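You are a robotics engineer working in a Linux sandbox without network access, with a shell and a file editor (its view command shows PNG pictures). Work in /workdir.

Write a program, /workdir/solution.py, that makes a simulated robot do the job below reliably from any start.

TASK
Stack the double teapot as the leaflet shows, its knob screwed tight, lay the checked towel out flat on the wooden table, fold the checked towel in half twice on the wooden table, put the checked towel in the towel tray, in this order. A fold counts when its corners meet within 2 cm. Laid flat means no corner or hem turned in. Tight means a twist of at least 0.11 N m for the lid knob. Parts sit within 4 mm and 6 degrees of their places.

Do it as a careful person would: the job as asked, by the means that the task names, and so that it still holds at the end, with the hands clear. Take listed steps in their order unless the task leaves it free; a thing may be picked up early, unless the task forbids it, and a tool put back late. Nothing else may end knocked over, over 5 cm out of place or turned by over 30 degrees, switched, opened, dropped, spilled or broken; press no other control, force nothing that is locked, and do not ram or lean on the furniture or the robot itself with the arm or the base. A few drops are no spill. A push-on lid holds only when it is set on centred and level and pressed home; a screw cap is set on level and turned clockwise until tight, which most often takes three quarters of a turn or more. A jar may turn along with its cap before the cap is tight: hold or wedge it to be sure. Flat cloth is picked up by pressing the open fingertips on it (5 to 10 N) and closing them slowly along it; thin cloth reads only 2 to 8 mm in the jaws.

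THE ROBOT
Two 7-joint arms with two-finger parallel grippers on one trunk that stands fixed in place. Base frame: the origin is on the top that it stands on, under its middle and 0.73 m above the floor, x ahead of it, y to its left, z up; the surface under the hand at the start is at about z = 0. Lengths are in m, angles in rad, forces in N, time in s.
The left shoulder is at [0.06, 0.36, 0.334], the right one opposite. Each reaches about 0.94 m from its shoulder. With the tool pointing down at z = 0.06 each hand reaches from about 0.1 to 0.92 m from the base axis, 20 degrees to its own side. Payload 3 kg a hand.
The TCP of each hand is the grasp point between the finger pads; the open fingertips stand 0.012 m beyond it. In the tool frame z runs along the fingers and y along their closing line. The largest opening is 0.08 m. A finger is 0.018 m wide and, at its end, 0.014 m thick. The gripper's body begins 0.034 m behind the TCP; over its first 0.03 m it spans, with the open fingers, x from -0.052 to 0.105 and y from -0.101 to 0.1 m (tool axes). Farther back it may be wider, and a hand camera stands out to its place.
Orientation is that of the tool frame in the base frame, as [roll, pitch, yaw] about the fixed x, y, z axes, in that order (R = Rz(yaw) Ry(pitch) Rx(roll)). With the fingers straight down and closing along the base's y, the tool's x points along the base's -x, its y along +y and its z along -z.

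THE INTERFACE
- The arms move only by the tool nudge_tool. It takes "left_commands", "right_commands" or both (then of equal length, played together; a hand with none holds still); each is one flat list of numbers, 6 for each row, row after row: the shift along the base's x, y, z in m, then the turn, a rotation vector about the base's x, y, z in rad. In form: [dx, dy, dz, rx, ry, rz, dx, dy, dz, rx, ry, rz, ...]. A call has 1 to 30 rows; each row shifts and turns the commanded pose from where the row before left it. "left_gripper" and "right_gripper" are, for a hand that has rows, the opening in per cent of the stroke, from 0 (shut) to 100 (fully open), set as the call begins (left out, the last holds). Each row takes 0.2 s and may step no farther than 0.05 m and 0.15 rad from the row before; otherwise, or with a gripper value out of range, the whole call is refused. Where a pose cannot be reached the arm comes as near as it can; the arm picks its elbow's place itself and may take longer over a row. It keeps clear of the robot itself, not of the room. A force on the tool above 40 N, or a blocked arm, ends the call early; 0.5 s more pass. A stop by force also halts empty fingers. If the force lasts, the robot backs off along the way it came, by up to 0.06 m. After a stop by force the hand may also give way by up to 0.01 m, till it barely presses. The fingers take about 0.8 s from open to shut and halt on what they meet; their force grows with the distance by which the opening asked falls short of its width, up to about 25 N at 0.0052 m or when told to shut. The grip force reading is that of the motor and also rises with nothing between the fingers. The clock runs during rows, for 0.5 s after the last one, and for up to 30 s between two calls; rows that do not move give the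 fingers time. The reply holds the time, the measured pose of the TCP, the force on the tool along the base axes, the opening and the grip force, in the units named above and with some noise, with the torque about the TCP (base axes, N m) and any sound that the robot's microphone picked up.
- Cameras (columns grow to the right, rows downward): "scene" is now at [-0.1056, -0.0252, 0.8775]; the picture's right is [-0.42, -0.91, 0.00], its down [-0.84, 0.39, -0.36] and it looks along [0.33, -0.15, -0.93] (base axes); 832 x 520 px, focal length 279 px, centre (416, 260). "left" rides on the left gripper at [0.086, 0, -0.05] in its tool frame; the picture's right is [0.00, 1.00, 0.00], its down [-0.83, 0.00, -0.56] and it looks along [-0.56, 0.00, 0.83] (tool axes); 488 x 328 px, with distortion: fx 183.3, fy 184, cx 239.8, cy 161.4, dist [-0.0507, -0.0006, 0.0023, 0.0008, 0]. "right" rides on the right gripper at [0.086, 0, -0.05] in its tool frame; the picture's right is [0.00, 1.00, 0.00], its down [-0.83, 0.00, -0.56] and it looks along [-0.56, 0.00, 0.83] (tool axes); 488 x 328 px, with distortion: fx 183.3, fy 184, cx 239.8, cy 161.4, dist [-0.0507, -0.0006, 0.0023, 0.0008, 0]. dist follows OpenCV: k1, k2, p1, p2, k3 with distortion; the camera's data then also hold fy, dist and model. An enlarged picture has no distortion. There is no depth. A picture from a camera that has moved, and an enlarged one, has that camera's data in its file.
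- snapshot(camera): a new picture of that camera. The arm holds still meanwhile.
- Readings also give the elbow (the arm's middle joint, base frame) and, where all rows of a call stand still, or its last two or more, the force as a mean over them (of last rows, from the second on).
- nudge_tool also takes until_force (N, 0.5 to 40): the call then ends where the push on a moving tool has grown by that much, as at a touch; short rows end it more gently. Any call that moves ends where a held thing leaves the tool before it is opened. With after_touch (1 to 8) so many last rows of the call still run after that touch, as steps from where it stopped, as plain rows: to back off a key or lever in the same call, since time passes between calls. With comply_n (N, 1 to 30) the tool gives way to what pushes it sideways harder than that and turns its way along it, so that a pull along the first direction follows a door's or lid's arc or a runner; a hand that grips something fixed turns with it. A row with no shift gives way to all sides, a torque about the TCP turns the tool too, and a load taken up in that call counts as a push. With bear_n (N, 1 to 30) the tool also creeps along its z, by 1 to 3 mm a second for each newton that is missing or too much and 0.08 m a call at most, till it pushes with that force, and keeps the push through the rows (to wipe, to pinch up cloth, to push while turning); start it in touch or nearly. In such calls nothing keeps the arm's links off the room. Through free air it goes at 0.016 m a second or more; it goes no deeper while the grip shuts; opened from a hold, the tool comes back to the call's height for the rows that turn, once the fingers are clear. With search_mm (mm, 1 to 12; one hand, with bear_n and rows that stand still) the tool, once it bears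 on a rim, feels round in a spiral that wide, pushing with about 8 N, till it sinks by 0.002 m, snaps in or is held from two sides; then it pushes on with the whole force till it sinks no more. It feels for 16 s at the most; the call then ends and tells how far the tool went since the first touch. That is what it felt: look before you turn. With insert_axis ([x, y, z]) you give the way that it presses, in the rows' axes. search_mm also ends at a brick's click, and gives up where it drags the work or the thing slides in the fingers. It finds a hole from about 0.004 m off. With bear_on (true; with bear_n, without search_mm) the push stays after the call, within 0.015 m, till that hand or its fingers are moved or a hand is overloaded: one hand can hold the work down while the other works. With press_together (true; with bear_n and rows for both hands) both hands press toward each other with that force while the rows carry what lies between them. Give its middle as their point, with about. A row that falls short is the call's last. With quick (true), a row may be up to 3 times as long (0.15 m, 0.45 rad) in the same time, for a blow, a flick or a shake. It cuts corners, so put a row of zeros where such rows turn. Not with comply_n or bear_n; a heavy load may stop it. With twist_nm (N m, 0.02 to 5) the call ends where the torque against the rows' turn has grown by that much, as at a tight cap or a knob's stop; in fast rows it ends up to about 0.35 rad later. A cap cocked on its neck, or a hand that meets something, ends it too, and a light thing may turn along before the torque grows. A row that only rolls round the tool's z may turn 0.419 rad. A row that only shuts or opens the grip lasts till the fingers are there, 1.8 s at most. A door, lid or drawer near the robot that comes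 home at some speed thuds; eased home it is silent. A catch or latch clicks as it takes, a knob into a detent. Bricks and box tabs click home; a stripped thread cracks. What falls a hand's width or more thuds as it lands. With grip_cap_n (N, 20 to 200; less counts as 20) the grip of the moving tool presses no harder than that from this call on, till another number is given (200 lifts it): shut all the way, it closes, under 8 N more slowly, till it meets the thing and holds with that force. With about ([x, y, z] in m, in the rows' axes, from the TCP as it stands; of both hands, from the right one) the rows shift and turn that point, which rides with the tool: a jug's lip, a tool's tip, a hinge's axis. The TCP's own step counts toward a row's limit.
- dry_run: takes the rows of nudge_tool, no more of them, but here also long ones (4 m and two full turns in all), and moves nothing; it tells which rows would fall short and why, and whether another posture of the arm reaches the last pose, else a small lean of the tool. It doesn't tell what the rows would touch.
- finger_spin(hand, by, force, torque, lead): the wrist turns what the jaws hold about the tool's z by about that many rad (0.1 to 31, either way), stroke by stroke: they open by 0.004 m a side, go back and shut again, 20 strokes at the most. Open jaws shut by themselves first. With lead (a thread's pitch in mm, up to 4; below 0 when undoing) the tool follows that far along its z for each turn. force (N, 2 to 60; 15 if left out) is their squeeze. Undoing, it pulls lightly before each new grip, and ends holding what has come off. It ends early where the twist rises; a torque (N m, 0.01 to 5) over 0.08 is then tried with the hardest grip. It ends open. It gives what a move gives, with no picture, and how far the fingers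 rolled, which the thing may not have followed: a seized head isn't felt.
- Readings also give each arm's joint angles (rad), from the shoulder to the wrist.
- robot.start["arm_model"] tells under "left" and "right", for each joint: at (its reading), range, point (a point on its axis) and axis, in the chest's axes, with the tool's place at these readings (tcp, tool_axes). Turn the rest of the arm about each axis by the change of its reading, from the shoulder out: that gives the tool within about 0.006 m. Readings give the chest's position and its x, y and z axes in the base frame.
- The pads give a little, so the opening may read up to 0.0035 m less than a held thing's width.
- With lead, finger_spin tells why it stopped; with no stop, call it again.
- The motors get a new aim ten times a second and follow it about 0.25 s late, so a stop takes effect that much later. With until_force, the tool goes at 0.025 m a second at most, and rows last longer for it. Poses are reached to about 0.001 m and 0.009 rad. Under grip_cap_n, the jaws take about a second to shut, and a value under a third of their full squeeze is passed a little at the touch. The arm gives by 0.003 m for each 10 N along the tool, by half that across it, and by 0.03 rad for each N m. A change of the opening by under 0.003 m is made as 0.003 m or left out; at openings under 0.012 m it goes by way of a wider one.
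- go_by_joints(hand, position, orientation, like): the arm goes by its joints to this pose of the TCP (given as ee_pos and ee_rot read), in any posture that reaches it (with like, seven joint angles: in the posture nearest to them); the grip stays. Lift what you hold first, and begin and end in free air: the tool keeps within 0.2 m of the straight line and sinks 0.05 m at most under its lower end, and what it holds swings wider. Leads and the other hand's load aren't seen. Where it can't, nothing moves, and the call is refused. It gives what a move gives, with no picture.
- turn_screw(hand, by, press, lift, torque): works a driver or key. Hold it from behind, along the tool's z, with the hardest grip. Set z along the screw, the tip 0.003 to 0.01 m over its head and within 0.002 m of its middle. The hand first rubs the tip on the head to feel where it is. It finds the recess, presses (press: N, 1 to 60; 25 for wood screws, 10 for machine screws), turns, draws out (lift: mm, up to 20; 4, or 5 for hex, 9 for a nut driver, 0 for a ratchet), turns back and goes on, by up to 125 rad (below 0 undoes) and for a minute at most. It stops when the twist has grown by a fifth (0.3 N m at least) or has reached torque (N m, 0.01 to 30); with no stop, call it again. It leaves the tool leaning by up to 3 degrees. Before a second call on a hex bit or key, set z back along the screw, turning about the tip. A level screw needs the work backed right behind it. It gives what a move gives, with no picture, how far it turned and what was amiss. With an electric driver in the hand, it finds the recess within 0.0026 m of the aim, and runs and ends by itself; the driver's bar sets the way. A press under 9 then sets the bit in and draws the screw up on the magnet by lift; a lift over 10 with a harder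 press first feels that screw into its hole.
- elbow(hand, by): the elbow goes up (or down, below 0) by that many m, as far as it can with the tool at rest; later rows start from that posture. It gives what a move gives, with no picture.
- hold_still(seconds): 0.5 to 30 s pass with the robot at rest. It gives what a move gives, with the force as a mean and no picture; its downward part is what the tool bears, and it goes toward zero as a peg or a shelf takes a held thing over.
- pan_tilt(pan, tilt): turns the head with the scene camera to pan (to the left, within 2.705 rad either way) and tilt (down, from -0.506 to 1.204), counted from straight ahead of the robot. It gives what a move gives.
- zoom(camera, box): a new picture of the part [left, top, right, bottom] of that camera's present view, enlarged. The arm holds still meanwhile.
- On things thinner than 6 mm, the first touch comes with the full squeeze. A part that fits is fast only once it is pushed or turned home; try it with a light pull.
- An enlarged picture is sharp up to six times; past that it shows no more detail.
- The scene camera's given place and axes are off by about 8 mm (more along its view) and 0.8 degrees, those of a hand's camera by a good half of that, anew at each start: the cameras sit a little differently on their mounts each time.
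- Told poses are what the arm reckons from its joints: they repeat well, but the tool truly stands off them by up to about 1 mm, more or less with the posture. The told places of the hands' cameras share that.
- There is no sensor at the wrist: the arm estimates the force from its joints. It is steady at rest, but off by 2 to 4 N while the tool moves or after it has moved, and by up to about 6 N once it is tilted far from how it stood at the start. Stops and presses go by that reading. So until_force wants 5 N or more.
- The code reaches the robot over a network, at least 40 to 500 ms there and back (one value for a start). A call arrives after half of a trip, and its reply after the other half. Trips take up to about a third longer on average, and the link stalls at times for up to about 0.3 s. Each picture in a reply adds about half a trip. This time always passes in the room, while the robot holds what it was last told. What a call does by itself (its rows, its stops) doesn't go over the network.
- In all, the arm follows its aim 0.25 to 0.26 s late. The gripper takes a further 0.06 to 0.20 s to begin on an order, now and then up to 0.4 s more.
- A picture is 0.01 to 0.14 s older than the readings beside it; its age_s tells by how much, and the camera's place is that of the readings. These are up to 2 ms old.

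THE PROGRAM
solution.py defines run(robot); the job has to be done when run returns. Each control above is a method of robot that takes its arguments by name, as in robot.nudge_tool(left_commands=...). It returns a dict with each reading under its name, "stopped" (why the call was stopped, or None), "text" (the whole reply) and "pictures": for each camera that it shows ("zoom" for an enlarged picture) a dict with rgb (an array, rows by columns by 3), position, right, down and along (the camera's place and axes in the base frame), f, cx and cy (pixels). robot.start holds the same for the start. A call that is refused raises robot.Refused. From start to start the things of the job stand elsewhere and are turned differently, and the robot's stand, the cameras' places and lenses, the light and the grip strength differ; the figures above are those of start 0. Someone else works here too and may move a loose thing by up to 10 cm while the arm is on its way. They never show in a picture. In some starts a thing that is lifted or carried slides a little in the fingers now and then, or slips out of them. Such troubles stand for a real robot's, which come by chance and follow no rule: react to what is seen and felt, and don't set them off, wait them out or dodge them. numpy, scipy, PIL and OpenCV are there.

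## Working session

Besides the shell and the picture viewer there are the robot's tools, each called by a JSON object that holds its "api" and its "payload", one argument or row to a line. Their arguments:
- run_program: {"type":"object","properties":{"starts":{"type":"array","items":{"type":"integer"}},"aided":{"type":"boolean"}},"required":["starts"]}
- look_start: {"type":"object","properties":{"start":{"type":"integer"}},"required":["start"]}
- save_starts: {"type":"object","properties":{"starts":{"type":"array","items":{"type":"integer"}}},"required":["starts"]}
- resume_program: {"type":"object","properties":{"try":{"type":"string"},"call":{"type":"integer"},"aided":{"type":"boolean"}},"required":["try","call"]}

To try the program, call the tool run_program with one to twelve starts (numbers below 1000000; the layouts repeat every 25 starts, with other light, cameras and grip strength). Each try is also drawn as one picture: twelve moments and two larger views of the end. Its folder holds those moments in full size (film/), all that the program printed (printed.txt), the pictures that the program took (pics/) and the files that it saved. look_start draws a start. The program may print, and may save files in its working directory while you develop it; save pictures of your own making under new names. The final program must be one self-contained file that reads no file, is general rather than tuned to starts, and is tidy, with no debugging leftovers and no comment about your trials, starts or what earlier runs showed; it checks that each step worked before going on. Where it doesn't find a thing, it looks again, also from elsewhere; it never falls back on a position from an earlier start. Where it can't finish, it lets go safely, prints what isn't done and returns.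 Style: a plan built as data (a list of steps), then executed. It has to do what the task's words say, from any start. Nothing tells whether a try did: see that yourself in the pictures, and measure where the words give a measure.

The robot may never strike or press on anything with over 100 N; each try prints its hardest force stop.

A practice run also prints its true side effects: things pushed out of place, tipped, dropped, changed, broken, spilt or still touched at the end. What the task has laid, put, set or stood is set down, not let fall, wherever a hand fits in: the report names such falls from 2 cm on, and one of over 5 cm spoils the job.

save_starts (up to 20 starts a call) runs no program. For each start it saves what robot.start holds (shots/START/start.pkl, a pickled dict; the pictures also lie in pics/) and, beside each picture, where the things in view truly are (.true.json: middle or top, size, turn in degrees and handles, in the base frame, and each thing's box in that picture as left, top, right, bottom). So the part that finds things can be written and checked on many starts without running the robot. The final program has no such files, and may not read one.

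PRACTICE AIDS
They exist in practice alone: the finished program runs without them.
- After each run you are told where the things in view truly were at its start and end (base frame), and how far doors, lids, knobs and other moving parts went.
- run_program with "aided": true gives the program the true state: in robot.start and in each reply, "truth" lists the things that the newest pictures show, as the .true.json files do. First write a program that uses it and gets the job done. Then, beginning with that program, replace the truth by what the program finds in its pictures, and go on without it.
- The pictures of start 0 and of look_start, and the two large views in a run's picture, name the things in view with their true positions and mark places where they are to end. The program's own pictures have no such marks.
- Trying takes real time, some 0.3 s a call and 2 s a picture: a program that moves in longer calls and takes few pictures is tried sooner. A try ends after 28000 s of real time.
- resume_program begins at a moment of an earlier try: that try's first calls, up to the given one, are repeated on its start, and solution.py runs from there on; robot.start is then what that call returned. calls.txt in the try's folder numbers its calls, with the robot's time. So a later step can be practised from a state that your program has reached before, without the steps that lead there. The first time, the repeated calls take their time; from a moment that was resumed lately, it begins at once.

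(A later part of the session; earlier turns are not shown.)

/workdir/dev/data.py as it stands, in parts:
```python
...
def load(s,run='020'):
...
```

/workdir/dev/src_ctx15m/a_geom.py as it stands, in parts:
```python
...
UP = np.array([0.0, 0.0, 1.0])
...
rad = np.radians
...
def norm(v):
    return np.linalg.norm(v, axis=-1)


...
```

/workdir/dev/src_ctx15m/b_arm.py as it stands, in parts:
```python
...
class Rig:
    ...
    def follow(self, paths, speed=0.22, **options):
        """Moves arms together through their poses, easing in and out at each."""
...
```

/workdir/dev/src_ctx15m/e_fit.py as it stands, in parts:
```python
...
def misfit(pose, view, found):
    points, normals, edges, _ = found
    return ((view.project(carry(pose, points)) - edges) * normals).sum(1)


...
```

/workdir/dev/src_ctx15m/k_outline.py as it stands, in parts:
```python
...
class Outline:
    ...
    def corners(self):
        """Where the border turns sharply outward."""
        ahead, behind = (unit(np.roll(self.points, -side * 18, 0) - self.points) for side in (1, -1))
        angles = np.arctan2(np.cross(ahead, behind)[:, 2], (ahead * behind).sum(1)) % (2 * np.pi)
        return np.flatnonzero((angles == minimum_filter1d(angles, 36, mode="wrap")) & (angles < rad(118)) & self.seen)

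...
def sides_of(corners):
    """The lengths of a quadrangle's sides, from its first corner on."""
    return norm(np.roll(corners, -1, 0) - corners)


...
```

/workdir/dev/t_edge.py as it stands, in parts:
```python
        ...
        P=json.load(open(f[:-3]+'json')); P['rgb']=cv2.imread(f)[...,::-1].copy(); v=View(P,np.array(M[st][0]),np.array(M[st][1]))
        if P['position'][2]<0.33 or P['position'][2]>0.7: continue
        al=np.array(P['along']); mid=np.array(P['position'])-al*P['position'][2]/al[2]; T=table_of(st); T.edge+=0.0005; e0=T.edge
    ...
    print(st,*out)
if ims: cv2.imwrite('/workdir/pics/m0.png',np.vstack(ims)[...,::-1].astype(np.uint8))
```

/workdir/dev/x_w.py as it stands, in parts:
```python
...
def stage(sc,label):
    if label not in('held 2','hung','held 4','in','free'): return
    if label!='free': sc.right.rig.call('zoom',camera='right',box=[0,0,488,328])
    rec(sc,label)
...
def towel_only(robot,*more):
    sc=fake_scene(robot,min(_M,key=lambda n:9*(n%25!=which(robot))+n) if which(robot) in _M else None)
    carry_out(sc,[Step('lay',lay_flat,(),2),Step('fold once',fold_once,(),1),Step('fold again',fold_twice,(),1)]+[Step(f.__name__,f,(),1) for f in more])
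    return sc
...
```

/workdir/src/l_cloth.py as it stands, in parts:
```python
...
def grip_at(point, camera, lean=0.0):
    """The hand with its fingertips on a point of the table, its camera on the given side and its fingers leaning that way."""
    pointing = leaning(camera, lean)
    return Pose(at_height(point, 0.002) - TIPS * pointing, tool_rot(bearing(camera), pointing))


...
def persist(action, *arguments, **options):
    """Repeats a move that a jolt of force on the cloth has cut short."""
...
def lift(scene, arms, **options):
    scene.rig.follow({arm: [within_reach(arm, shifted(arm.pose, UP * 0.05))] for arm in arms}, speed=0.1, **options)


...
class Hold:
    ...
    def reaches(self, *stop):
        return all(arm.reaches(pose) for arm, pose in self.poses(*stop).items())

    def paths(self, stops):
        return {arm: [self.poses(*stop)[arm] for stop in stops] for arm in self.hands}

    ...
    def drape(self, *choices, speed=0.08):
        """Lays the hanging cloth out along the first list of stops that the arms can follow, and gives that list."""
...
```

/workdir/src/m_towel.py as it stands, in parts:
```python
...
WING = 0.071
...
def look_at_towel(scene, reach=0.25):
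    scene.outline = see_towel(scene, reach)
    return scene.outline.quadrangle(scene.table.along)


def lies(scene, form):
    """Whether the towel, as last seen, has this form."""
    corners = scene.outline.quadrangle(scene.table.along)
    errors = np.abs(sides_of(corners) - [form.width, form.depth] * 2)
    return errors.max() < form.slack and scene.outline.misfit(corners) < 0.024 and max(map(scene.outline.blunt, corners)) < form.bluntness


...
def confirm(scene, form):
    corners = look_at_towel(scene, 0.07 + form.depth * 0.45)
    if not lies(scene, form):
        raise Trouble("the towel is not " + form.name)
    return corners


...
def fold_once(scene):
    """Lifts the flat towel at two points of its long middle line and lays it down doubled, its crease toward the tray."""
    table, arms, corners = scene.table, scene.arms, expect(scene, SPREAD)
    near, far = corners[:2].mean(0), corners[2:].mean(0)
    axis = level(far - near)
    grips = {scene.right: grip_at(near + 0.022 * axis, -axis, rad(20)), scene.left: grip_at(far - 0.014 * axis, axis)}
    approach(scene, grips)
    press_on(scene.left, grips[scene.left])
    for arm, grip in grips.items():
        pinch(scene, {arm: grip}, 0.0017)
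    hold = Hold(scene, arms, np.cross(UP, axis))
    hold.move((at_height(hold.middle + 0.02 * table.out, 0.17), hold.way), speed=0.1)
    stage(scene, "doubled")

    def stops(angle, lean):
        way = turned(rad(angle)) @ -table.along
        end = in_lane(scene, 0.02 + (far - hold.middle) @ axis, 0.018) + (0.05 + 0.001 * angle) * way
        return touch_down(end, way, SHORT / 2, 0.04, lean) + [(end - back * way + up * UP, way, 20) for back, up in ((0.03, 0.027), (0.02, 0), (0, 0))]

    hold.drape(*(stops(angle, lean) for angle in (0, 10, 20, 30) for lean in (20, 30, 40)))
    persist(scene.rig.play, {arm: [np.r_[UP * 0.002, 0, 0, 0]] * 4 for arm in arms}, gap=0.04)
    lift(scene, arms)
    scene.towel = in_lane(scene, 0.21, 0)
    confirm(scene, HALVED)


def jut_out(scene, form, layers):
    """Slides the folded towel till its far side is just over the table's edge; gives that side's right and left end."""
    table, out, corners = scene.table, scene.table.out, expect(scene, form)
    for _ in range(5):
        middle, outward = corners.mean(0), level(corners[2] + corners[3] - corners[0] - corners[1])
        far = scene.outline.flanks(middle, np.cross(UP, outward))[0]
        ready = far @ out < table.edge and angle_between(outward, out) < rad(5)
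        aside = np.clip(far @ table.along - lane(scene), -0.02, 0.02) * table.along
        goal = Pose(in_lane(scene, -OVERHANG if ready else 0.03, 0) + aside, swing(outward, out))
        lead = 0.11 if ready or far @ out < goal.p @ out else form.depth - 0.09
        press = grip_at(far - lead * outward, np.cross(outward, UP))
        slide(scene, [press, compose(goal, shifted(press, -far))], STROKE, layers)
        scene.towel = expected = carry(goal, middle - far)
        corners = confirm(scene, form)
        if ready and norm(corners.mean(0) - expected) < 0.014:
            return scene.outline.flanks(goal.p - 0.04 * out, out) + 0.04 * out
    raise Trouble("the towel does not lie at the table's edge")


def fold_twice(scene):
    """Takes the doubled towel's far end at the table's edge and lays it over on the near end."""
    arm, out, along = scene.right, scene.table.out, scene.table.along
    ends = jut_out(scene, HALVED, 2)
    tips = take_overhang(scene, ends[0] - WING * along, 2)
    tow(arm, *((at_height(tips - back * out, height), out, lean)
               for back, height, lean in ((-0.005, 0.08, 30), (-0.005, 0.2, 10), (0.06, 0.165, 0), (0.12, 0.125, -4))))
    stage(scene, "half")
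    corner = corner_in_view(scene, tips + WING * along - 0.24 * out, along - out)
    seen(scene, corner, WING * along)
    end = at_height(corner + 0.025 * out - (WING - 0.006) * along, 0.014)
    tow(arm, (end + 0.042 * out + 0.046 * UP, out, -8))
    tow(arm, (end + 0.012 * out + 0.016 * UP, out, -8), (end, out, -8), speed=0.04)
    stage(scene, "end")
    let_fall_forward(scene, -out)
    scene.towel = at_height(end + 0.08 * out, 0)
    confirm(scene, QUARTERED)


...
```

```bash
cd /workdir; python - <<'E'
s=open('src/m_towel.py').read()
s=s.replace('''    errors = np.abs(sides_of(corners) - [form.width, form.depth] * 2)
    return errors.max() < form.slack and scene.outline.misfit(corners) < 0.024 and max(map(scene.outline.blunt, corners)) < form.bluntness
''','''    sides, wanted = sides_of(corners), np.array([form.width, form.depth] * 2)
    errors = sides / np.clip(np.median(sides / wanted), 0.99, 1.03) - wanted
    return (-form.slack < errors.min() and errors.max() < 2 * form.slack
            and scene.outline.misfit(corners) < 0.03 and max(map(scene.outline.blunt, corners)) < form.bluntness)
''')
s=s.replace('''    grips = {scene.right: grip_at(near + 0.022 * axis, -axis, rad(20)), scene.left: grip_at(far - 0.014 * axis, axis)}
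''','''    upright, slanted = (grip_at(near + 0.022 * axis, -axis, rad(lean)) for lean in (20, 30))
    grips = {scene.right: upright if scene.right.reaches(upright) else slanted, scene.left: grip_at(far - 0.014 * axis, axis)}
''')
s=s.replace('''    hold.drape(*(stops(angle, lean) for angle in (0, 10, 20, 30) for lean in (20, 30, 40)))
    persist(scene.rig.play, {arm: [np.r_[UP * 0.002, 0, 0, 0]] * 4 for arm in arms}, gap=0.04)
    lift(scene, arms)
''','''    end, way, lean = hold.drape(*(stops(angle, lean) for angle in (0, 10, 20, 30, 40) for lean in (20, 30)))[-1]
    persist(scene.rig.play, {arm: [np.r_[UP * 0.002, 0, 0, 0]] * 4 for arm in arms}, gap=0.04)
    scene.rig.follow(hold.paths([(end + 0.05 * UP, way, lean), (end + 0.15 * UP, way, 0)]), speed=0.12)
''')
s=s.replace('''        corners = confirm(scene, form)
        if ready and norm(corners.mean(0) - expected) < 0.014:
            return''','''        corners = look_at_towel(scene, 0.07 + form.depth * 0.45)
        if ready and norm(corners.mean(0) - expected) < 0.02:
            return''')
s=s.replace("corner + 0.025 * out - (WING","corner + 0.038 * out - (WING")
open('src/m_towel.py','w').write(s)
import cv2,numpy as np,json
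ims=[]
for st in (2,22):
    im=cv2.imread('shots/%d/pics/000_scene.png'%st); P=json.load(open('shots/%d/pics/000_scene.json'%st))
    for p in ([0.388,0.589,0.38],[0.388,0.589,0],[0.46,0.36,0.38]):
        d=np.array(p)-P['position']; z=d@P['along']; cv2.circle(im,(int(P['f']*(d@P['right'])/z+P['cx']),int(P['f']*(d@P['down'])/z+P['cy'])),5,(0,255,0),2)
    ims.append(cv2.resize(im,None,fx=0.7,fy=0.7,interpolation=cv2.INTER_AREA))
cv2.imwrite('pics/m0.png',np.hstack(ims))
E
```

```text
(no output)
```

View /workdir/pics/m0.png

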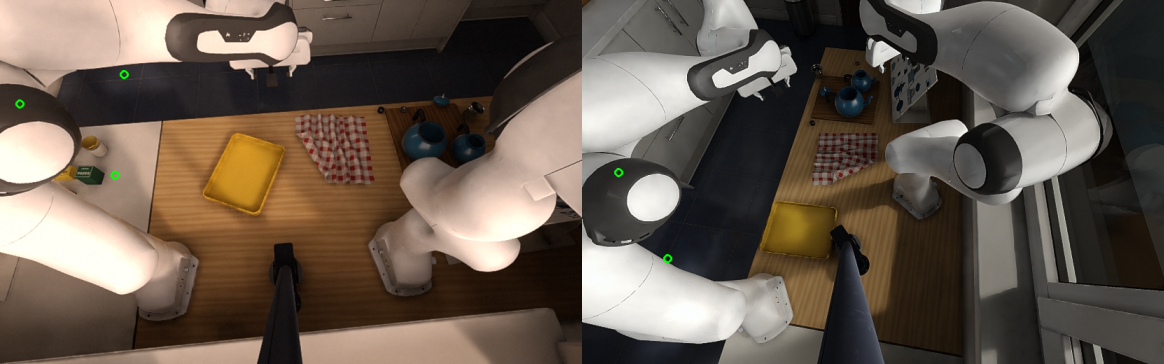

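```bash
cd /workdir; sed -i 's/^PARKED = .*/PARKED = Pose(np.array([0.44, 0.5, 0.46]), tool_rot(rad(200)))/' src/h_survey.py
cat > dev/x_e.py <<'E'
def run(robot): towel_only(robot, turn_about, put_in_tray)
E
sed -i "s/if label not in('held 2','hung','held 4','in','free'): return/if label not in('held 2','half','end','hung','held 4','in','free'): return/" dev/x_w.py
./mx dev/x_w.py; cat sm; cat dev/rep
```

```text
#!/bin/bash
# sm RUN [width]: compact logs
/workdir/lg $1 ${2:-140} | grep -v "spike" | sed 's/ (F[-0-9]* z[-0-9.]*)//g; s/ the towel out flat//; s/the towel //g; s/ open \([0-9.]*\) top / o\1 t/; s/  */ /g; s/ok the c[0-9]* that.*tight c/STACK c/; s/ok things.* screw c/STACK c/;s/TROUBLE/!!/; s/ hem \[[-0-9,]*\]//; s/see 0\./see ./' | grep -v "^[0-9]* ok [a-z]* c[0-9]*$" | awk '/^--/{printf "\n%s: ",substr($2,10); next}{sub(/^[0-9]+ /,""); printf "%s; ",$0}'; echo
#!/usr/bin/env python
# rep RUN starts labels: corners relative to the right TCP at recorded stages
import sys,json,glob,numpy as np
for st in sys.argv[2].split(','):
    D=json.load(open('/workdir/runs/%s_start%s/data.json'%(sys.argv[1],st))); L=sorted([(e['c'],i,k,e) for k,v in D.items() for i,e in enumerate(v)],key=lambda x:x[:2]); c0=int(sys.argv[4]) if len(sys.argv)>4 else 0
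    for c,_,k,e in L:
        if k not in sys.argv[3].split(',') or c<c0: continue
        C=np.array(e['C']); r=np.array(e['r']); f=lambda x:str(np.round(x).astype(int).tolist()).replace(' ',''); o=C[2]*[1,1,0] if k in('look','free') else r
        print(st,'c%d'%c,k,int(max(np.linalg.norm(a-b) for a in C for b in C)),f(C-o),f(o),'g%.1f'%(1000*e['g'][1]),*[f(e[x]) for x in('corner','beyond') if x in e])
```

{"api": "run_program", "payload": {
  "starts": [0,1,2,3,5,6,9,15,17,18,22,23],
  "aided": true
}}

```text
start 0: the program ran to its end; ended at 74 s after 41 calls; force stops 1, the hardest at 40 N; side effects: none; picture: runs/151_start0/film.png
truly, at the start (base frame, m): enamel kettle middle [0.559, -0.315, 0.06], turned 45.0 degrees; enamel teapot middle [0.643, -0.446, 0.05], turned 45.0 degrees; tea strainer middle [0.757, -0.478, 0.028], turned 127.0 degrees; teapot lid middle [0.852, -0.378, 0.02], turned 0.0 degrees; knob collar middle [0.612, -0.112, 0.004], turned 166.0 degrees; lid knob middle [0.751, -0.333, 0.02], turned -158.0 degrees; checked towel middle [0.356, -0.076, 0.01], its own corners [[0.54, -0.034, 0.001], [0.321, 0.109, 0.019], [0.355, -0.083, 0.014], [0.387, -0.279, 0.002]], 59% lying open; wooden table top [0.265, -0.251, 0.0], turned 135.0 degrees; towel tray top [0.182, 0.142, 0.004], turned 123.0 degrees; teapot leaflet middle [0.471, -0.629, 0.133], turned 139.0 degrees; drying board middle [0.622, -0.339, 0.005], turned 135.0 degrees
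truly, at the end (base frame, m): enamel kettle middle [0.559, -0.315, 0.06], turned 45.0 degrees; enamel teapot middle [0.643, -0.446, 0.05], turned 45.0 degrees; tea strainer middle [0.757, -0.478, 0.028], turned 127.0 degrees; teapot lid middle [0.852, -0.378, 0.02], turned 0.0 degrees; knob collar middle [0.612, -0.112, 0.004], turned 166.0 degrees; lid knob middle [0.751, -0.333, 0.02], turned -158.0 degrees; checked towel middle [0.359, -0.078, 0.009], its own corners [[0.556, -0.043, 0.003], [0.321, 0.109, 0.019], [0.355, -0.084, 0.011], [0.391, -0.282, 0.002]], 63% lying open; wooden table top [0.265, -0.251, 0.0], turned 135.0 degrees; towel tray top [0.182, 0.142, 0.004], turned 123.0 degrees; drying board middle [0.622, -0.339, 0.005], turned 135.0 degrees; teapot leaflet middle [0.471, -0.629, 0.133], turned 139.0 degrees; towel tray middle [0.182, 0.142, 0.015], turned 123.0 degrees

start 1: the program ran to its end; ended at 260 s after 146 calls; force stops 3, the hardest at 40 N; side effects: none; picture: runs/151_start1/film.png
truly, at the start (base frame, m): enamel kettle middle [0.594, -0.351, 0.06], turned 45.0 degrees; enamel teapot middle [0.713, -0.506, 0.05], turned -25.0 degrees; tea strainer middle [0.798, -0.398, 0.038], turned -105.0 degrees; teapot lid middle [0.673, -0.174, 0.03], turned -22.0 degrees; knob collar middle [0.882, -0.442, 0.004], turned 75.0 degrees; lid knob middle [0.779, -0.221, 0.01], turned 25.0 degrees; checked towel middle [0.381, -0.181, 0.01], its own corners [[0.566, -0.15, 0.001], [0.346, 0.016, 0.001], [0.379, -0.189, 0.013], [0.4, -0.386, 0.002]], 60% lying open; wooden table top [0.301, -0.286, 0.0], turned 135.0 degrees; towel tray top [0.246, 0.097, 0.004], turned 139.0 degrees; teapot leaflet middle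 [0.485, -0.632, 0.133], turned 126.0 degrees; drying board middle [0.658, -0.375, 0.005], turned 135.0 degrees
truly, at the end (base frame, m): enamel kettle middle [0.594, -0.351, 0.06], turned 45.0 degrees; enamel teapot middle [0.713, -0.506, 0.05], turned -25.0 degrees; tea strainer middle [0.798, -0.398, 0.038], turned -105.0 degrees; teapot lid middle [0.673, -0.174, 0.03], turned -22.0 degrees; knob collar middle [0.882, -0.442, 0.004], turned 75.0 degrees; lid knob middle [0.779, -0.221, 0.01], turned 25.0 degrees; checked towel middle [0.264, 0.106, 0.008], its own corners [[0.275, 0.224, 0.012], [0.263, 0.213, 0.005], [0.275, 0.225, 0.005], [0.272, 0.224, 0.011]], 28% lying open; wooden table top [0.301, -0.286, 0.0], turned 135.0 degrees; towel tray top [0.257, 0.109, 0.004], turned 139.0 degrees; towel tray middle [0.257, 0.109, 0.015], turned 139.0 degrees

start 2: the program ran to its end; ended at 138 s after 60 calls; force stops 0; side effects: none; picture: runs/151_start2/film.png
truly, at the start (base frame, m): enamel kettle middle [0.396, -0.524, 0.06], turned 0.0 degrees; enamel teapot middle [0.364, -0.676, 0.05], turned 0.0 degrees; tea strainer middle [0.519, -0.755, 0.032], turned 6.0 degrees; teapot lid middle [0.598, -0.668, 0.026], turned 81.0 degrees; knob collar middle [0.569, -0.51, 0.014], turned -161.0 degrees; lid knob middle [0.58, -0.424, 0.01], turned 43.0 degrees; checked towel middle [0.437, -0.214, 0.01], its own corners [[0.56, -0.356, 0.001], [0.588, -0.083, 0.001], [0.429, -0.217, 0.013], [0.272, -0.336, 0.002]], 59% lying open; wooden table top [0.21, -0.265, 0.0], turned 90.0 degrees; towel tray top [0.352, 0.113, 0.004], turned 65.0 degrees; teapot leaflet middle [0.09, -0.705, 0.133], turned 93.0 degrees; towel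 tray middle [0.352, 0.113, 0.015], turned 65.0 degrees
truly, at the end (base frame, m): enamel kettle middle [0.396, -0.524, 0.06], turned 0.0 degrees; enamel teapot middle [0.364, -0.676, 0.05], turned 0.0 degrees; tea strainer middle [0.519, -0.755, 0.032], turned 6.0 degrees; teapot lid middle [0.598, -0.668, 0.026], turned 81.0 degrees; knob collar middle [0.569, -0.51, 0.014], turned -161.0 degrees; lid knob middle [0.58, -0.424, 0.01], turned 43.0 degrees; checked towel middle [0.396, -0.256, 0.001], its own corners [[0.587, -0.088, 0.001], [0.193, -0.122, 0.001], [0.211, -0.412, 0.001], [0.601, -0.376, 0.003]], 100% lying open; wooden table top [0.21, -0.265, 0.0], turned 90.0 degrees; towel tray top [0.352, 0.113, 0.004], turned 65.0 degrees; drying board middle [0.425, -0.586, 0.005], turned 90.0 degrees; towel tray middle [0.352, 0.113, 0.015], turned 65.0 degrees

start 3: the program ran to its end; ended at 277 s after 135 calls; force stops 3, the hardest at 40 N; side effects: none; picture: runs/151_start3/film.png
truly, at the start (base frame, m): enamel kettle middle [0.605, -0.349, 0.06], turned 44.0 degrees; enamel teapot middle [0.751, -0.553, 0.04], turned -140.0 degrees; tea strainer middle [0.862, -0.429, 0.028], turned 155.0 degrees; teapot lid middle [0.804, -0.262, 0.026], turned -2.0 degrees; knob collar middle [0.852, -0.325, 0.011], turned -171.0 degrees; lid knob middle [0.54, -0.245, 0.01], turned -37.0 degrees; checked towel middle [0.377, -0.12, 0.01], its own corners [[0.563, -0.093, 0.001], [0.346, 0.078, 0.001], [0.375, -0.127, 0.012], [0.392, -0.325, 0.002]], 60% lying open; wooden table top [0.301, -0.286, 0.0], turned 135.0 degrees; towel tray top [0.204, 0.082, 0.004], turned 136.0 degrees; teapot leaflet middle [0.462, -0.656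, 0.133], turned 127.0 degrees
truly, at the end (base frame, m): enamel kettle middle [0.605, -0.349, 0.06], turned 44.0 degrees; enamel teapot middle [0.751, -0.553, 0.04], turned -140.0 degrees; tea strainer middle [0.862, -0.429, 0.028], turned 155.0 degrees; teapot lid middle [0.804, -0.262, 0.026], turned -2.0 degrees; knob collar middle [0.852, -0.325, 0.011], turned -171.0 degrees; lid knob middle [0.54, -0.245, 0.01], turned -37.0 degrees; checked towel middle [0.223, 0.089, 0.009], its own corners [[0.244, 0.205, 0.012], [0.234, 0.195, 0.005], [0.247, 0.205, 0.005], [0.242, 0.205, 0.011]], 28% lying open; wooden table top [0.301, -0.286, 0.0], turned 135.0 degrees; towel tray top [0.215, 0.093, 0.004], turned 136.0 degrees; towel tray middle [0.215, 0.093, 0.015], turned 136.0 degrees

start 5: the program ran to its end; ended at 97 s after 42 calls; force stops 3, the hardest at 40 N; side effects: none; picture: runs/151_start5/film.png
truly, at the start (base frame, m): enamel kettle middle [0.559, -0.315, 0.06], turned 45.0 degrees; enamel teapot middle [0.733, -0.476, 0.045], turned 49.0 degrees; tea strainer middle [0.85, -0.352, 0.032], turned -153.0 degrees; teapot lid middle [0.762, -0.23, 0.026], turned 89.0 degrees; knob collar middle [0.516, -0.124, 0.004], turned 52.0 degrees; lid knob middle [0.677, -0.117, 0.01], turned -78.0 degrees; checked towel middle [0.387, -0.03, 0.01], its own corners [[0.573, -0.005, 0.001], [0.36, 0.169, 0.001], [0.385, -0.038, 0.012], [0.399, -0.235, 0.002]], 60% lying open; wooden table top [0.265, -0.251, 0.0], turned 135.0 degrees; towel tray top [0.156, 0.129, 0.004], turned 133.0 degrees; teapot leaflet middle [0.49, -0.661, 0.133], turned 138.0 degrees; drying board middle [0.622, -0.339, 0.005], turned 135.0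 degrees
truly, at the end (base frame, m): enamel kettle middle [0.559, -0.315, 0.06], turned 45.0 degrees; enamel teapot middle [0.733, -0.476, 0.045], turned 49.0 degrees; tea strainer middle [0.85, -0.352, 0.032], turned -153.0 degrees; teapot lid middle [0.762, -0.23, 0.026], turned 89.0 degrees; knob collar middle [0.516, -0.124, 0.004], turned 52.0 degrees; lid knob middle [0.677, -0.117, 0.01], turned -78.0 degrees; checked towel middle [0.374, -0.109, 0.001], its own corners [[0.401, 0.143, 0.001], [0.137, -0.151, 0.001], [0.342, -0.347, 0.001], [0.61, -0.061, 0.001]], 99% lying open; wooden table top [0.265, -0.251, 0.0], turned 135.0 degrees; towel tray top [0.156, 0.129, 0.004], turned 133.0 degrees; towel tray middle [0.156, 0.129, 0.015], turned 133.0 degrees; drying board middle [0.622, -0.339, 0.005], turned 135.0 degrees

start 6: the program ran to its end; ended at 132 s after 53 calls; force stops 5, the hardest at 40 N; side effects: none; picture: runs/151_start6/film.png
truly, at the start (base frame, m): enamel kettle middle [0.559, -0.315, 0.06], turned 45.0 degrees; enamel teapot middle [0.746, -0.462, 0.045], turned 141.0 degrees; tea strainer middle [0.779, -0.324, 0.038], turned -160.0 degrees; teapot lid middle [0.716, -0.271, 0.03], turned 135.0 degrees; knob collar middle [0.638, -0.092, 0.004], turned 46.0 degrees; lid knob middle [0.743, -0.208, 0.01], turned -8.0 degrees; checked towel middle [0.325, -0.135, 0.01], its own corners [[0.512, -0.127, 0.001], [0.317, 0.065, 0.001], [0.323, -0.143, 0.013], [0.317, -0.34, 0.002]], 60% lying open; wooden table top [0.265, -0.251, 0.0], turned 135.0 degrees; towel tray top [0.171, 0.154, 0.004], turned 120.0 degrees; teapot leaflet middle [0.456, -0.608, 0.133], turned 137.0 degrees; drying board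 middle [0.622, -0.339, 0.005], turned 135.0 degrees
truly, at the end (base frame, m): enamel kettle middle [0.559, -0.315, 0.06], turned 45.0 degrees; enamel teapot middle [0.746, -0.462, 0.045], turned 141.0 degrees; tea strainer middle [0.779, -0.324, 0.038], turned -160.0 degrees; teapot lid middle [0.716, -0.271, 0.03], turned 135.0 degrees; knob collar middle [0.638, -0.092, 0.004], turned 46.0 degrees; lid knob middle [0.743, -0.208, 0.01], turned -8.0 degrees; checked towel middle [0.379, -0.109, 0.003], its own corners [[0.577, -0.011, 0.005], [0.277, -0.275, 0.001], [0.269, -0.293, 0.001], [0.567, -0.03, 0.002]], 52% lying open; wooden table top [0.265, -0.251, 0.0], turned 135.0 degrees; towel tray top [0.171, 0.154, 0.004], turned 120.0 degrees

start 9: the program ran to its end; ended at 41 s after 20 calls; force stops 0; side effects: none; picture: runs/151_start9/film.png
truly, at the start (base frame, m): enamel kettle middle [0.523, -0.28, 0.06], turned 45.0 degrees; enamel teapot middle [0.608, -0.411, 0.05], turned 45.0 degrees; tea strainer middle [0.743, -0.435, 0.028], turned 123.0 degrees; teapot lid middle [0.653, -0.172, 0.03], turned -129.0 degrees; knob collar middle [0.801, -0.359, 0.004], turned 76.0 degrees; lid knob middle [0.719, -0.314, 0.02], turned 67.0 degrees; checked towel middle [0.354, -0.063, 0.01], its own corners [[0.539, -0.028, 0.001], [0.317, 0.134, 0.001], [0.353, -0.07, 0.013], [0.375, -0.267, 0.002]], 59% lying open; wooden table top [0.23, -0.216, 0.0], turned 135.0 degrees; towel tray top [0.164, 0.176, 0.004], turned 123.0 degrees; teapot leaflet middle [0.409, -0.563, 0.133], turned 140.0 degrees; drying board middle [0.587, -0.304, 0.005], turned 135.0 degrees
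truly, at the end (base frame, m): enamel kettle middle [0.523, -0.28, 0.06], turned 45.0 degrees; enamel teapot middle [0.608, -0.411, 0.05], turned 45.0 degrees; tea strainer middle [0.743, -0.435, 0.028], turned 123.0 degrees; teapot lid middle [0.653, -0.172, 0.03], turned -129.0 degrees; knob collar middle [0.801, -0.359, 0.004], turned 76.0 degrees; lid knob middle [0.719, -0.314, 0.02], turned 67.0 degrees; checked towel middle [0.354, -0.063, 0.01], its own corners [[0.539, -0.028, 0.001], [0.317, 0.134, 0.001], [0.353, -0.07, 0.013], [0.375, -0.267, 0.002]], 59% lying open; wooden table top [0.23, -0.216, 0.0], turned 135.0 degrees; towel tray top [0.164, 0.176, 0.004], turned 123.0 degrees; drying board middle [0.587, -0.304, 0.005], turned 135.0 degrees; teapot leaflet middle [0.409, -0.563, 0.133], turned 140.0 degrees; towel tray middle [0.164, 0.176, 0.015], turned 123.0 degrees

start 15: the program ran to its end; ended at 288 s after 139 calls; force stops 4, the hardest at 40 N; side effects: check towel is still touched; picture: runs/151_start15/film.png
truly, at the start (base frame, m): enamel kettle middle [0.558, -0.316, 0.06], turned 45.0 degrees; enamel teapot middle [0.643, -0.446, 0.05], turned 45.0 degrees; tea strainer middle [0.787, -0.465, 0.028], turned 79.0 degrees; teapot lid middle [0.863, -0.323, 0.021], turned -40.0 degrees; knob collar middle [0.723, -0.301, 0.014], turned -117.0 degrees; lid knob middle [0.848, -0.405, 0.01], turned 138.0 degrees; checked towel middle [0.343, -0.125, 0.01], its own corners [[0.531, -0.137, 0.001], [0.357, 0.075, 0.001], [0.34, -0.132, 0.013], [0.314, -0.327, 0.002]], 60% lying open; wooden table top [0.265, -0.251, 0.0], turned 135.0 degrees; towel tray top [0.172, 0.162, 0.004], turned 152.0 degrees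; drying board middle [0.622, -0.339, 0.005], turned 135.0 degrees; teapot leaflet middle [0.463, -0.623, 0.133], turned 127.0 degrees
truly, at the end (base frame, m): enamel kettle middle [0.558, -0.316, 0.06], turned 45.0 degrees; enamel teapot middle [0.643, -0.446, 0.05], turned 45.0 degrees; tea strainer middle [0.787, -0.465, 0.028], turned 79.0 degrees; teapot lid middle [0.863, -0.323, 0.021], turned -40.0 degrees; knob collar middle [0.723, -0.301, 0.014], turned -117.0 degrees; lid knob middle [0.848, -0.405, 0.01], turned 138.0 degrees; checked towel middle [0.489, 0.022, 0.024], its own corners [[0.399, 0.05, 0.006], [0.536, 0.101, -0.044], [0.521, 0.103, 0.131], [0.405, 0.024, 0.011]], 20% lying open; wooden table top [0.265, -0.251, 0.0], turned 135.0 degrees; towel tray top [0.172, 0.162, 0.004], turned 152.0 degrees; towel tray middle [0.172, 0.162, 0.015], turned 152.0 degrees; drying board middle [0.622, -0.339, 0.005], turned 135.0 degrees

start 17: the program ran to its end; ended at 44 s after 20 calls; force stops 0; side effects: none; picture: runs/151_start17/film.png
truly, at the start (base frame, m): enamel kettle middle [0.559, -0.315, 0.06], turned 45.0 degrees; enamel teapot middle [0.643, -0.446, 0.05], turned 45.0 degrees; tea strainer middle [0.81, -0.436, 0.028], turned 46.0 degrees; teapot lid middle [0.711, -0.206, 0.03], turned -113.0 degrees; knob collar middle [0.843, -0.371, 0.004], turned -67.0 degrees; lid knob middle [0.615, -0.077, 0.01], turned 43.0 degrees; checked towel middle [0.365, -0.117, 0.01], its own corners [[0.553, -0.107, 0.001], [0.354, 0.083, 0.001], [0.363, -0.124, 0.013], [0.361, -0.322, 0.002]], 59% lying open; wooden table top [0.265, -0.251, 0.0], turned 135.0 degrees; towel tray top [0.168, 0.143, 0.004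], turned 126.0 degrees; teapot leaflet middle [0.456, -0.652, 0.133], turned 125.0 degrees; drying board middle [0.622, -0.339, 0.005], turned 135.0 degrees
truly, at the end (base frame, m): enamel kettle middle [0.559, -0.315, 0.06], turned 45.0 degrees; enamel teapot middle [0.643, -0.446, 0.05], turned 45.0 degrees; tea strainer middle [0.81, -0.436, 0.028], turned 46.0 degrees; teapot lid middle [0.711, -0.206, 0.03], turned -113.0 degrees; knob collar middle [0.843, -0.371, 0.004], turned -67.0 degrees; lid knob middle [0.615, -0.077, 0.01], turned 43.0 degrees; checked towel middle [0.365, -0.117, 0.01], its own corners [[0.553, -0.107, 0.001], [0.354, 0.083, 0.001], [0.363, -0.124, 0.013], [0.361, -0.322, 0.002]], 59% lying open; wooden table top [0.265, -0.251, 0.0], turned 135.0 degrees; towel tray top [0.168, 0.143, 0.004], turned 126.0 degrees; drying board middle [0.622, -0.339, 0.005], turned 135.0 degrees; teapot leaflet middle [0.456, -0.652, 0.133], turned 125.0 degrees

start 18: the program ran to its end; ended at 240 s after 133 calls; force stops 1, the hardest at 40 N; side effects: none; picture: runs/151_start18/film.png
truly, at the start (base frame, m): enamel kettle middle [0.581, -0.327, 0.06], turned 43.0 degrees; enamel teapot middle [0.721, -0.509, 0.046], turned 53.0 degrees; tea strainer middle [0.894, -0.39, 0.026], turned -139.0 degrees; teapot lid middle [0.791, -0.29, 0.03], turned 123.0 degrees; knob collar middle [0.739, -0.226, 0.014], turned -129.0 degrees; lid knob middle [0.657, -0.149, 0.02], turned 137.0 degrees; checked towel middle [0.37, -0.15, 0.01], its own corners [[0.557, -0.157, 0.001], [0.377, 0.05, 0.001], [0.367, -0.157, 0.013], [0.346, -0.354, 0.002]], 59% lying open; wooden table top [0.265, -0.251, 0.0], turned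 135.0 degrees; towel tray top [0.134, 0.155, 0.004], turned 132.0 degrees; drying board middle [0.645, -0.353, 0.005], turned 133.0 degrees; teapot leaflet middle [0.49, -0.67, 0.133], turned 124.0 degrees
truly, at the end (base frame, m): enamel kettle middle [0.581, -0.327, 0.06], turned 43.0 degrees; enamel teapot middle [0.721, -0.509, 0.046], turned 53.0 degrees; tea strainer middle [0.894, -0.39, 0.026], turned -139.0 degrees; teapot lid middle [0.791, -0.29, 0.03], turned 123.0 degrees; knob collar middle [0.739, -0.226, 0.014], turned -129.0 degrees; lid knob middle [0.657, -0.149, 0.02], turned 137.0 degrees; checked towel middle [0.167, 0.162, 0.01], its own corners [[0.195, 0.275, 0.011], [0.177, 0.271, 0.005], [0.189, 0.282, 0.005], [0.187, 0.273, 0.007]], 27% lying open; wooden table top [0.265, -0.251, 0.0], turned 135.0 degrees; towel tray top [0.148, 0.168, 0.004], turned 132.0 degrees; towel tray middle [0.148, 0.168, 0.015], turned 132.0 degrees

start 22: the program ran to its end; ended at 13 s after 8 calls; force stops 0; side effects: none; picture: runs/151_start22/film.png
truly, at the start (base frame, m): enamel kettle middle [0.57, -0.386, 0.06], turned 46.0 degrees; enamel teapot middle [0.658, -0.515, 0.05], turned 46.0 degrees; tea strainer middle [0.864, -0.374, 0.028], turned 30.0 degrees; teapot lid middle [0.727, -0.338, 0.03], turned 136.0 degrees; knob collar middle [0.816, -0.602, 0.004], turned 1.0 degrees; lid knob middle [0.605, -0.183, 0.01], turned 104.0 degrees; checked towel middle [0.352, -0.211, 0.01], its own corners [[0.537, -0.18, 0.001], [0.318, -0.013, 0.001], [0.351, -0.219, 0.013], [0.37, -0.415, 0.002]], 60% lying open; wooden table top [0.265, -0.322, 0.0], turned 135.0 degrees; towel tray top [0.175, 0.12, 0.004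], turned 137.0 degrees; teapot leaflet middle [0.481, -0.71, 0.133], turned 143.0 degrees
truly, at the end (base frame, m): enamel kettle middle [0.57, -0.386, 0.06], turned 46.0 degrees; enamel teapot middle [0.658, -0.515, 0.05], turned 46.0 degrees; tea strainer middle [0.864, -0.374, 0.028], turned 30.0 degrees; teapot lid middle [0.727, -0.338, 0.03], turned 136.0 degrees; knob collar middle [0.816, -0.602, 0.004], turned 1.0 degrees; lid knob middle [0.605, -0.183, 0.01], turned 104.0 degrees; checked towel middle [0.352, -0.211, 0.01], its own corners [[0.537, -0.18, 0.001], [0.318, -0.013, 0.001], [0.351, -0.219, 0.013], [0.37, -0.415, 0.002]], 60% lying open; wooden table top [0.265, -0.322, 0.0], turned 135.0 degrees; towel tray top [0.175, 0.12, 0.004], turned 137.0 degrees

start 23: the program ran to its end; ended at 148 s after 73 calls; force stops 6, the hardest at 47 N; side effects: none; picture: runs/151_start23/film.png
truly, at the start (base frame, m): enamel kettle middle [0.559, -0.315, 0.06], turned 45.0 degrees; enamel teapot middle [0.67, -0.473, 0.05], turned 134.0 degrees; tea strainer middle [0.779, -0.373, 0.038], turned -96.0 degrees; teapot lid middle [0.716, -0.271, 0.03], turned 135.0 degrees; knob collar middle [0.849, -0.328, 0.009], turned 47.0 degrees; lid knob middle [0.605, -0.122, 0.01], turned -45.0 degrees; checked towel middle [0.322, -0.095, 0.01], its own corners [[0.51, -0.102, 0.001], [0.33, 0.105, 0.002], [0.319, -0.102, 0.013], [0.298, -0.298, 0.002]], 58% lying open; wooden table top [0.265, -0.251, 0.0], turned 135.0 degrees; towel tray top [0.154, 0.147, 0.004], turned 129.0 degrees; teapot leaflet middle [0.408, -0.585, 0.133], turned 136.0 degrees; drying board middle [0.622, -0.339, 0.005], turned 135.0 degrees
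truly, at the end (base frame, m): enamel kettle middle [0.559, -0.315, 0.06], turned 45.0 degrees; enamel teapot middle [0.67, -0.473, 0.05], turned 134.0 degrees; tea strainer middle [0.779, -0.373, 0.038], turned -96.0 degrees; teapot lid middle [0.716, -0.271, 0.03], turned 135.0 degrees; knob collar middle [0.849, -0.328, 0.009], turned 47.0 degrees; lid knob middle [0.605, -0.122, 0.01], turned -45.0 degrees; checked towel middle [0.413, -0.076, 0.002], its own corners [[0.603, 0.025, -0.015], [0.324, -0.253, 0.001], [0.316, -0.266, 0.001], [0.597, 0.01, -0.008]], 53% lying open; wooden table top [0.265, -0.251, 0.0], turned 135.0 degrees; towel tray top [0.154, 0.147, 0.004], turned 129.0 degrees; drying board middle [0.622, -0.339, 0.005], turned 135.0 degrees; towel tray middle [0.154, 0.147, 0.015], turned 129.0 degrees
```

```bash
cd /workdir; ./sm 151 170
```

```text
0: !! lay | is not between the fingers c0-14; !! lay | is not between the fingers c21-34; 
1: pinch l 2.8 r 2.4; see .1120 [288 391 286 380] mis 17 c28 o0.98 t0.014 z [1 1]; pinch r 2.1; pinch l 2.8; see .0604 [145 422 142 393] mis 22 c54 F1 [-2,12,8] [1,16,0] e414; slide [0,44,0]; see .0589 [145 381 158 401] mis 13 c63 F1 [-3,14,-1] [1,15,0] e415; see .0313 [146 194 166 203] mis 10 c85 F2 14 [[-3,1,4],[-1,15,1],[0,0,1],[-1,4,3]] z25; slide [-87,88,0]; see .0300 [164 198 147 192] mis 6 c99 F2 14 [[1,-1,4],[-1,-15,1],[0,0,1],[0,-3,4]] z26; see .0300 [165 197 146 192] mis 6 c105 F2 14 [[1,-1,4],[-1,-15,1],[0,0,1],[0,-3,4]] z26; slide [17,27,0]; see .0302 [165 195 148 192] mis 6 c114 F2 14 [[1,-1,4],[1,-15,1],[0,0,1],[0,-3,4]] z26; slide [0,53,0]; see .0297 [164 188 145 189] mis 6 c123 F2 15 [[1,-1,3],[1,-15,1],[0,0,-1],[0,-3,3]] z26; 
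15: pinch l 2.8 r 2.5; see .1155 [291 398 293 393] mis 14 c26 o1.0 t0.006 z [1 1]; pinch r 2.3; pinch l 2.8; see .0582 [129 413 160 399] mis 7 c52 F1 [26,9,0] [8,11,0] e417; slide [-1,51,0]; see .0580 [132 410 165 406] mis 11 c61 F1 [25,10,-3] [6,8,0] e416; see .0319 [119 209 156 218] mis 36 c83 F2 30 [[1,7,3],[6,8,1],[0,0,1],[-24,8,6]] z33; slide [-81,108,0]; see .0320 [156 193 164 202] mis 21 c97 F2 29 [[0,-7,4],[-5,-8,1],[0,0,1],[25,-8,5]] z33; see .0318 [157 191 162 204] mis 22 c103 F2 29 [[0,-7,4],[-5,-8,1],[0,0,1],[25,-8,5]] z33; slide [4,67,0]; see .0319 [155 184 164 205] mis 26 c112 F2 30 [[-1,-7,3],[-6,-8,1],[0,0,1],[24,-7,5]] z31; !! put_in_tray | the arm has no room over the tray c97-134; 
17: !! lay | is no longer where it was c0-6; !! lay | is no longer where it was c10-16; 
18: pinch l 2.7 r 2.7; see .1101 [288 384 280 387] mis 14 c26 o1.0 t0.008 z [1 2]; pinch r 2.3; pinch l 3.1; see .0578 [141 406 141 392] mis 20 c50 F1 [-4,14,-2] [2,15,0] e410; slide [0,47,0]; see .0575 [142 397 152 395] mis 15 c59 F1 [-5,12,-9] [1,16,0] e411; see .0295 [144 190 158 206] mis 11 c81 F2 20 [[-9,-1,8],[1,16,1],[0,0,1],[-5,6,4]] z37; slide [-79,90,0]; see .0284 [160 200 144 189] mis 8 c95 F2 20 [[11,1,6],[0,-16,1],[0,0,1],[6,-6,3]] z34; see .0284 [159 197 144 187] mis 8 c101 F2 20 [[11,1,6],[0,-16,1],[0,0,1],[6,-6,3]] z34; slide [9,83,0]; see .0285 [158 197 144 190] mis 7 c110 F2 20 [[10,1,5],[0,-16,1],[0,0,-3],[6,-6,2]] z35; 
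2: slide [-96,15,0]; slide [-20,-12,0]; pinch l 2.3 r 3.4; see .1140 [292 386 287 399] mis 17 c46 o1.0 t0.007 z [1 3]; !! fold once | the fingers met something above c46-56; 
22: !! lay | the towel's hem is out of reach c0-5; !! lay | the towel's hem is out of reach c5-8; 
23: pinch l 2.2 r 2.6; see .1085 [285 383 283 385] mis 15 c28 o1.0 t0.006 z [1 1]; pinch r 1.9; pinch l 2.6; see .0569 [132 404 134 376] mis 24 c54 F1 [-6,16,0] [-2,18,0] e401; slide [-3,51,0]; see .0575 [134 400 139 388] mis 21 c63 F1 [-7,17,-1] [-4,15,0] e402; call 69 in row 2 (right hand): the force on the tool passed its limit at 47 N (t [] [0.5284, 0.0304, -0.0028]; call 70 in row 3 (right hand): the force on the tool passed its limit at 46 N (t [] [0.5311, 0.033, -0.0043]; call 71 in row 3 (right hand): the force on the tool passed its limit at 46 N (t [] [0.5322, 0.0331, -0.0027]; !! fold again | stopped in row 3 (right hand): the force on the tool passed its limit at 46 N (the reading c54-71; 
3: pinch l 2.7 r 2.7; see .1127 [290 391 292 391] mis 22 c26 o1.0 t0.013 z [1 1]; pinch r 2.3; pinch l 2.7; see .0596 [147 411 142 396] mis 19 c52 F1 [-1,14,0] [1,14,0] e413; slide [0,49,0]; see .0591 [146 399 140 398] mis 20 c61 F1 [-2,13,-3] [1,14,0] e413; see .0312 [145 192 163 200] mis 13 c83 F2 14 [[1,1,7],[0,14,1],[0,0,1],[2,4,6]] z24; slide [-84,90,0]; see .0300 [165 197 145 190] mis 7 c97 F2 14 [[-1,-1,5],[0,-14,1],[0,0,1],[-3,-3,4]] z25; see .0301 [164 198 146 189] mis 7 c103 F2 14 [[-1,-1,5],[0,-14,1],[0,0,1],[-3,-3,4]] z25; slide [8,86,0]; see .0297 [163 195 142 188] mis 6 c112 F2 14 [[-1,-1,4],[1,-14,1],[0,0,-1],[-3,-3,4]] z26; 
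5: pinch l 2.7 r 2.9; see .1128 [289 389 291 389] mis 11 c26 o0.99 t0.012 z [1 1]; !! fold once | is not between the fingers c26-38; 
6: pinch l 2.6 r 3.0; see .1141 [289 393 292 397] mis 14 c27 o1.0 t0.007 z [1 1]; pinch r 2.2; pinch l 2.6; see .0587 [121 419 136 395] mis 26 c53 F1 [-6,21,3] [-7,18,0] e412; !! fold once | is not neatly folded once c27-53; 
9: !! lay | is no longer where it was c0-6; !! lay | is no longer where it was c10-16; 
```

```bash
cd /workdir; sed -i 's/sc=fake_scene(robot,min(_M,key.*$/sc=fake_scene(robot)/' dev/x_w.py
j(){ awk -v a=$2 -v b=$3 '$1>=a && $1<=b {printf "%s L %s %s %s g%s F%s | R %s %s %s g%s F%s\n",$1,$16,$17,$18,$28,$30,$19,$20,$21,$29,$31}' runs/$1/joints.txt; }
j 151_start0 6 14; echo; j 151_start0 28 34; grep spike runs/151_start0/log.txt; echo;  j 151_start5 30 38; grep spike runs/151_start5/log.txt; echo; j 151_start2 50 56; ls runs/151_start0/pics | grep png | tr '\n' ' '; cat dev/rq | head -20
```

```text
7 L 0.516 -0.044 0.039 g0.5 F-0.1 | R 0.384 -0.248 0.038 g0.5 F0.7
8 L 0.516 -0.044 0.039 g0.5 F-0.9 | R 0.384 -0.248 0.014 g0.5 F2.0
9 L 0.516 -0.044 0.039 g0.5 F0.2 | R 0.385 -0.248 0.013 g0.498 F3.9
10 L 0.516 -0.044 0.039 g0.5 F0.3 | R 0.384 -0.248 0.014 g0.5 F1.8
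11 L 0.516 -0.045 0.014 g0.5 F1.0 | R 0.384 -0.248 0.014 g0.5 F0.4
12 L 0.516 -0.045 0.014 g0.5 F3.0 | R 0.385 -0.248 0.014 g0.5 F0.2
13 L 0.516 -0.045 0.014 g0.054 F3.4 | R 0.385 -0.248 0.016 g0.0 F0.3
14 L 0.516 -0.044 0.024 g0.026 F-0.8 | R 0.384 -0.248 0.027 g0.0 F-0.8

28 L 0.526 -0.041 0.039 g0.498 F1.5 | R 0.388 -0.25 0.038 g0.5 F0.9
29 L 0.526 -0.041 0.039 g0.498 F1.4 | R 0.388 -0.249 0.014 g0.5 F1.5
30 L 0.526 -0.041 0.039 g0.498 F1.4 | R 0.388 -0.249 0.013 g0.498 F2.7
31 L 0.527 -0.042 0.014 g0.498 F2.3 | R 0.387 -0.25 0.014 g0.5 F1.0
32 L 0.526 -0.041 0.014 g0.498 F4.1 | R 0.388 -0.25 0.014 g0.5 F0.8
33 L 0.526 -0.041 0.014 g0.026 F3.1 | R 0.388 -0.25 0.014 g0.0 F1.0
34 L 0.526 -0.04 0.024 g0.026 F-0.9 | R 0.387 -0.249 0.026 g0.0 F1.0
19    spike in row 1 (right hand 9

30 L 0.495 0.031 0.039 g0.497 F1.1 | R 0.26 -0.227 0.038 g0.5 F2.0
31 L 0.495 0.03 0.014 g0.496 F2.8 | R 0.26 -0.227 0.038 g0.5 F1.8
32 L 0.495 0.03 0.014 g0.497 F1.1 | R 0.26 -0.227 0.016 g0.5 F13.1
33 L 0.495 0.03 0.014 g0.497 F1.5 | R 0.261 -0.227 0.017 g0.5 F2.8
34 L 0.495 0.03 0.014 g0.497 F0.6 | R 0.262 -0.226 0.017 g0.5 F3.3
35 L 0.495 0.03 0.014 g0.497 F0.8 | R 0.261 -0.226 0.016 g0.5 F3.8
36 L 0.495 0.03 0.014 g0.497 F0.6 | R 0.262 -0.227 0.016 g0.104 F5.1
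37 L 0.495 0.03 0.014 g0.497 F0.6 | R 0.262 -0.227 0.016 g0.015 F2.0
38 L 0.495 0.03 0.014 g0.497 F0.4 | R 0.262 -0.227 0.027 g0.0 F1.3
84    spike in row 1 (right hand 33
86    spike in row 1 (right hand 34
88    spike in row 1 (right hand 36

50 L 0.579 -0.232 0.038 g0.498 F-0.7 | R 0.23 -0.265 0.037 g0.498 F0.8
51 L 0.579 -0.233 0.015 g0.498 F0.8 | R 0.23 -0.265 0.038 g0.498 F-1.0
52 L 0.579 -0.233 0.015 g0.498 F-1.6 | R 0.23 -0.265 0.017 g0.498 F-0.2
53 L 0.579 -0.233 0.015 g0.498 F-1.1 | R 0.231 -0.265 0.016 g0.498 F4.0
54 L 0.579 -0.232 0.015 g0.498 F0.5 | R 0.232 -0.265 0.018 g0.498 F2.6
55 L 0.579 -0.233 0.015 g0.498 F0.7 | R 0.232 -0.265 0.017 g0.498 F1.9
56 L 0.579 -0.233 0.015 g0.498 F0.8 | R 0.234 -0.265 0.017 g0.498 F1.8
000_left.png 000_right.png 000_scene.png 004_zoom.png 008_zoom.png 030_zoom.png 034_zoom.png #!/usr/bin/env python
# rq scale RUN_startN:pic ... : rectified pictures with outline and quadrangle
import sys; sys.path.insert(0,'/workdir/dev')
from t_corner import *
from truth import truth
M={int(f.split('start')[1].split('/')[0]):json.load(open(f)) for f in sorted(glob.glob('/workdir/runs/*/mount.json'))}
ims=[]; cell=float(sys.argv[1])/1000; T0,T1,S0,S1=[float(x)/1000 for x in sys.argv[2].split(',')]
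for a in sys.argv[3:]:
    run,st,cs=a.split(':'); st=int(st); w=truth(st%25)['wooden table']; f=rad(w['yaw']-90); out,along=heading(f),heading(f-np.pi/2)
    for c in cs.split(','):
        base='/workdir/runs/%s_start%d/pics/%03d_zoom'%(run,st,int(c)); P=json.load(open(base+'.json')); P['rgb']=cv2.imread(base+'.png')[...,::-1].copy()
        v=View(P,np.array(M[st][0]),np.array(M[st][1])); 
        al=np.array(P['along']); mid=np.array(P['position'])-al*P['position'][2]/al[2]
        t,s=np.meshgrid(np.arange(T0,T1,cell),np.arange(S1,S0,-cell)); pts=t[...,None]*along+s[...,None]*out+UP*0.003
        uv=v.project(pts).astype(np.float32); im=cv2.remap(P['rgb'],uv[...,0],uv[...,1],cv2.INTER_LINEAR); im=np.clip(im*(110/im[im.sum(2)>0].mean()),0,255).astype(np.uint8)
        px=lambda p:(int((p@along-T0)/cell+.5),int((S1-p@out)/cell+.5))
        try:
            o=Outline(table_of(st),v,(T0+T1)/2*along+(S0+S1)/2*out,0.3); q=o.quadrangle(along)
            for p in o.points: cv2.circle(im,px(p),0,(0,255,0),-1)
            for p in q: cv2.circle(im,px(p),2,(0,0,255),-1)
```

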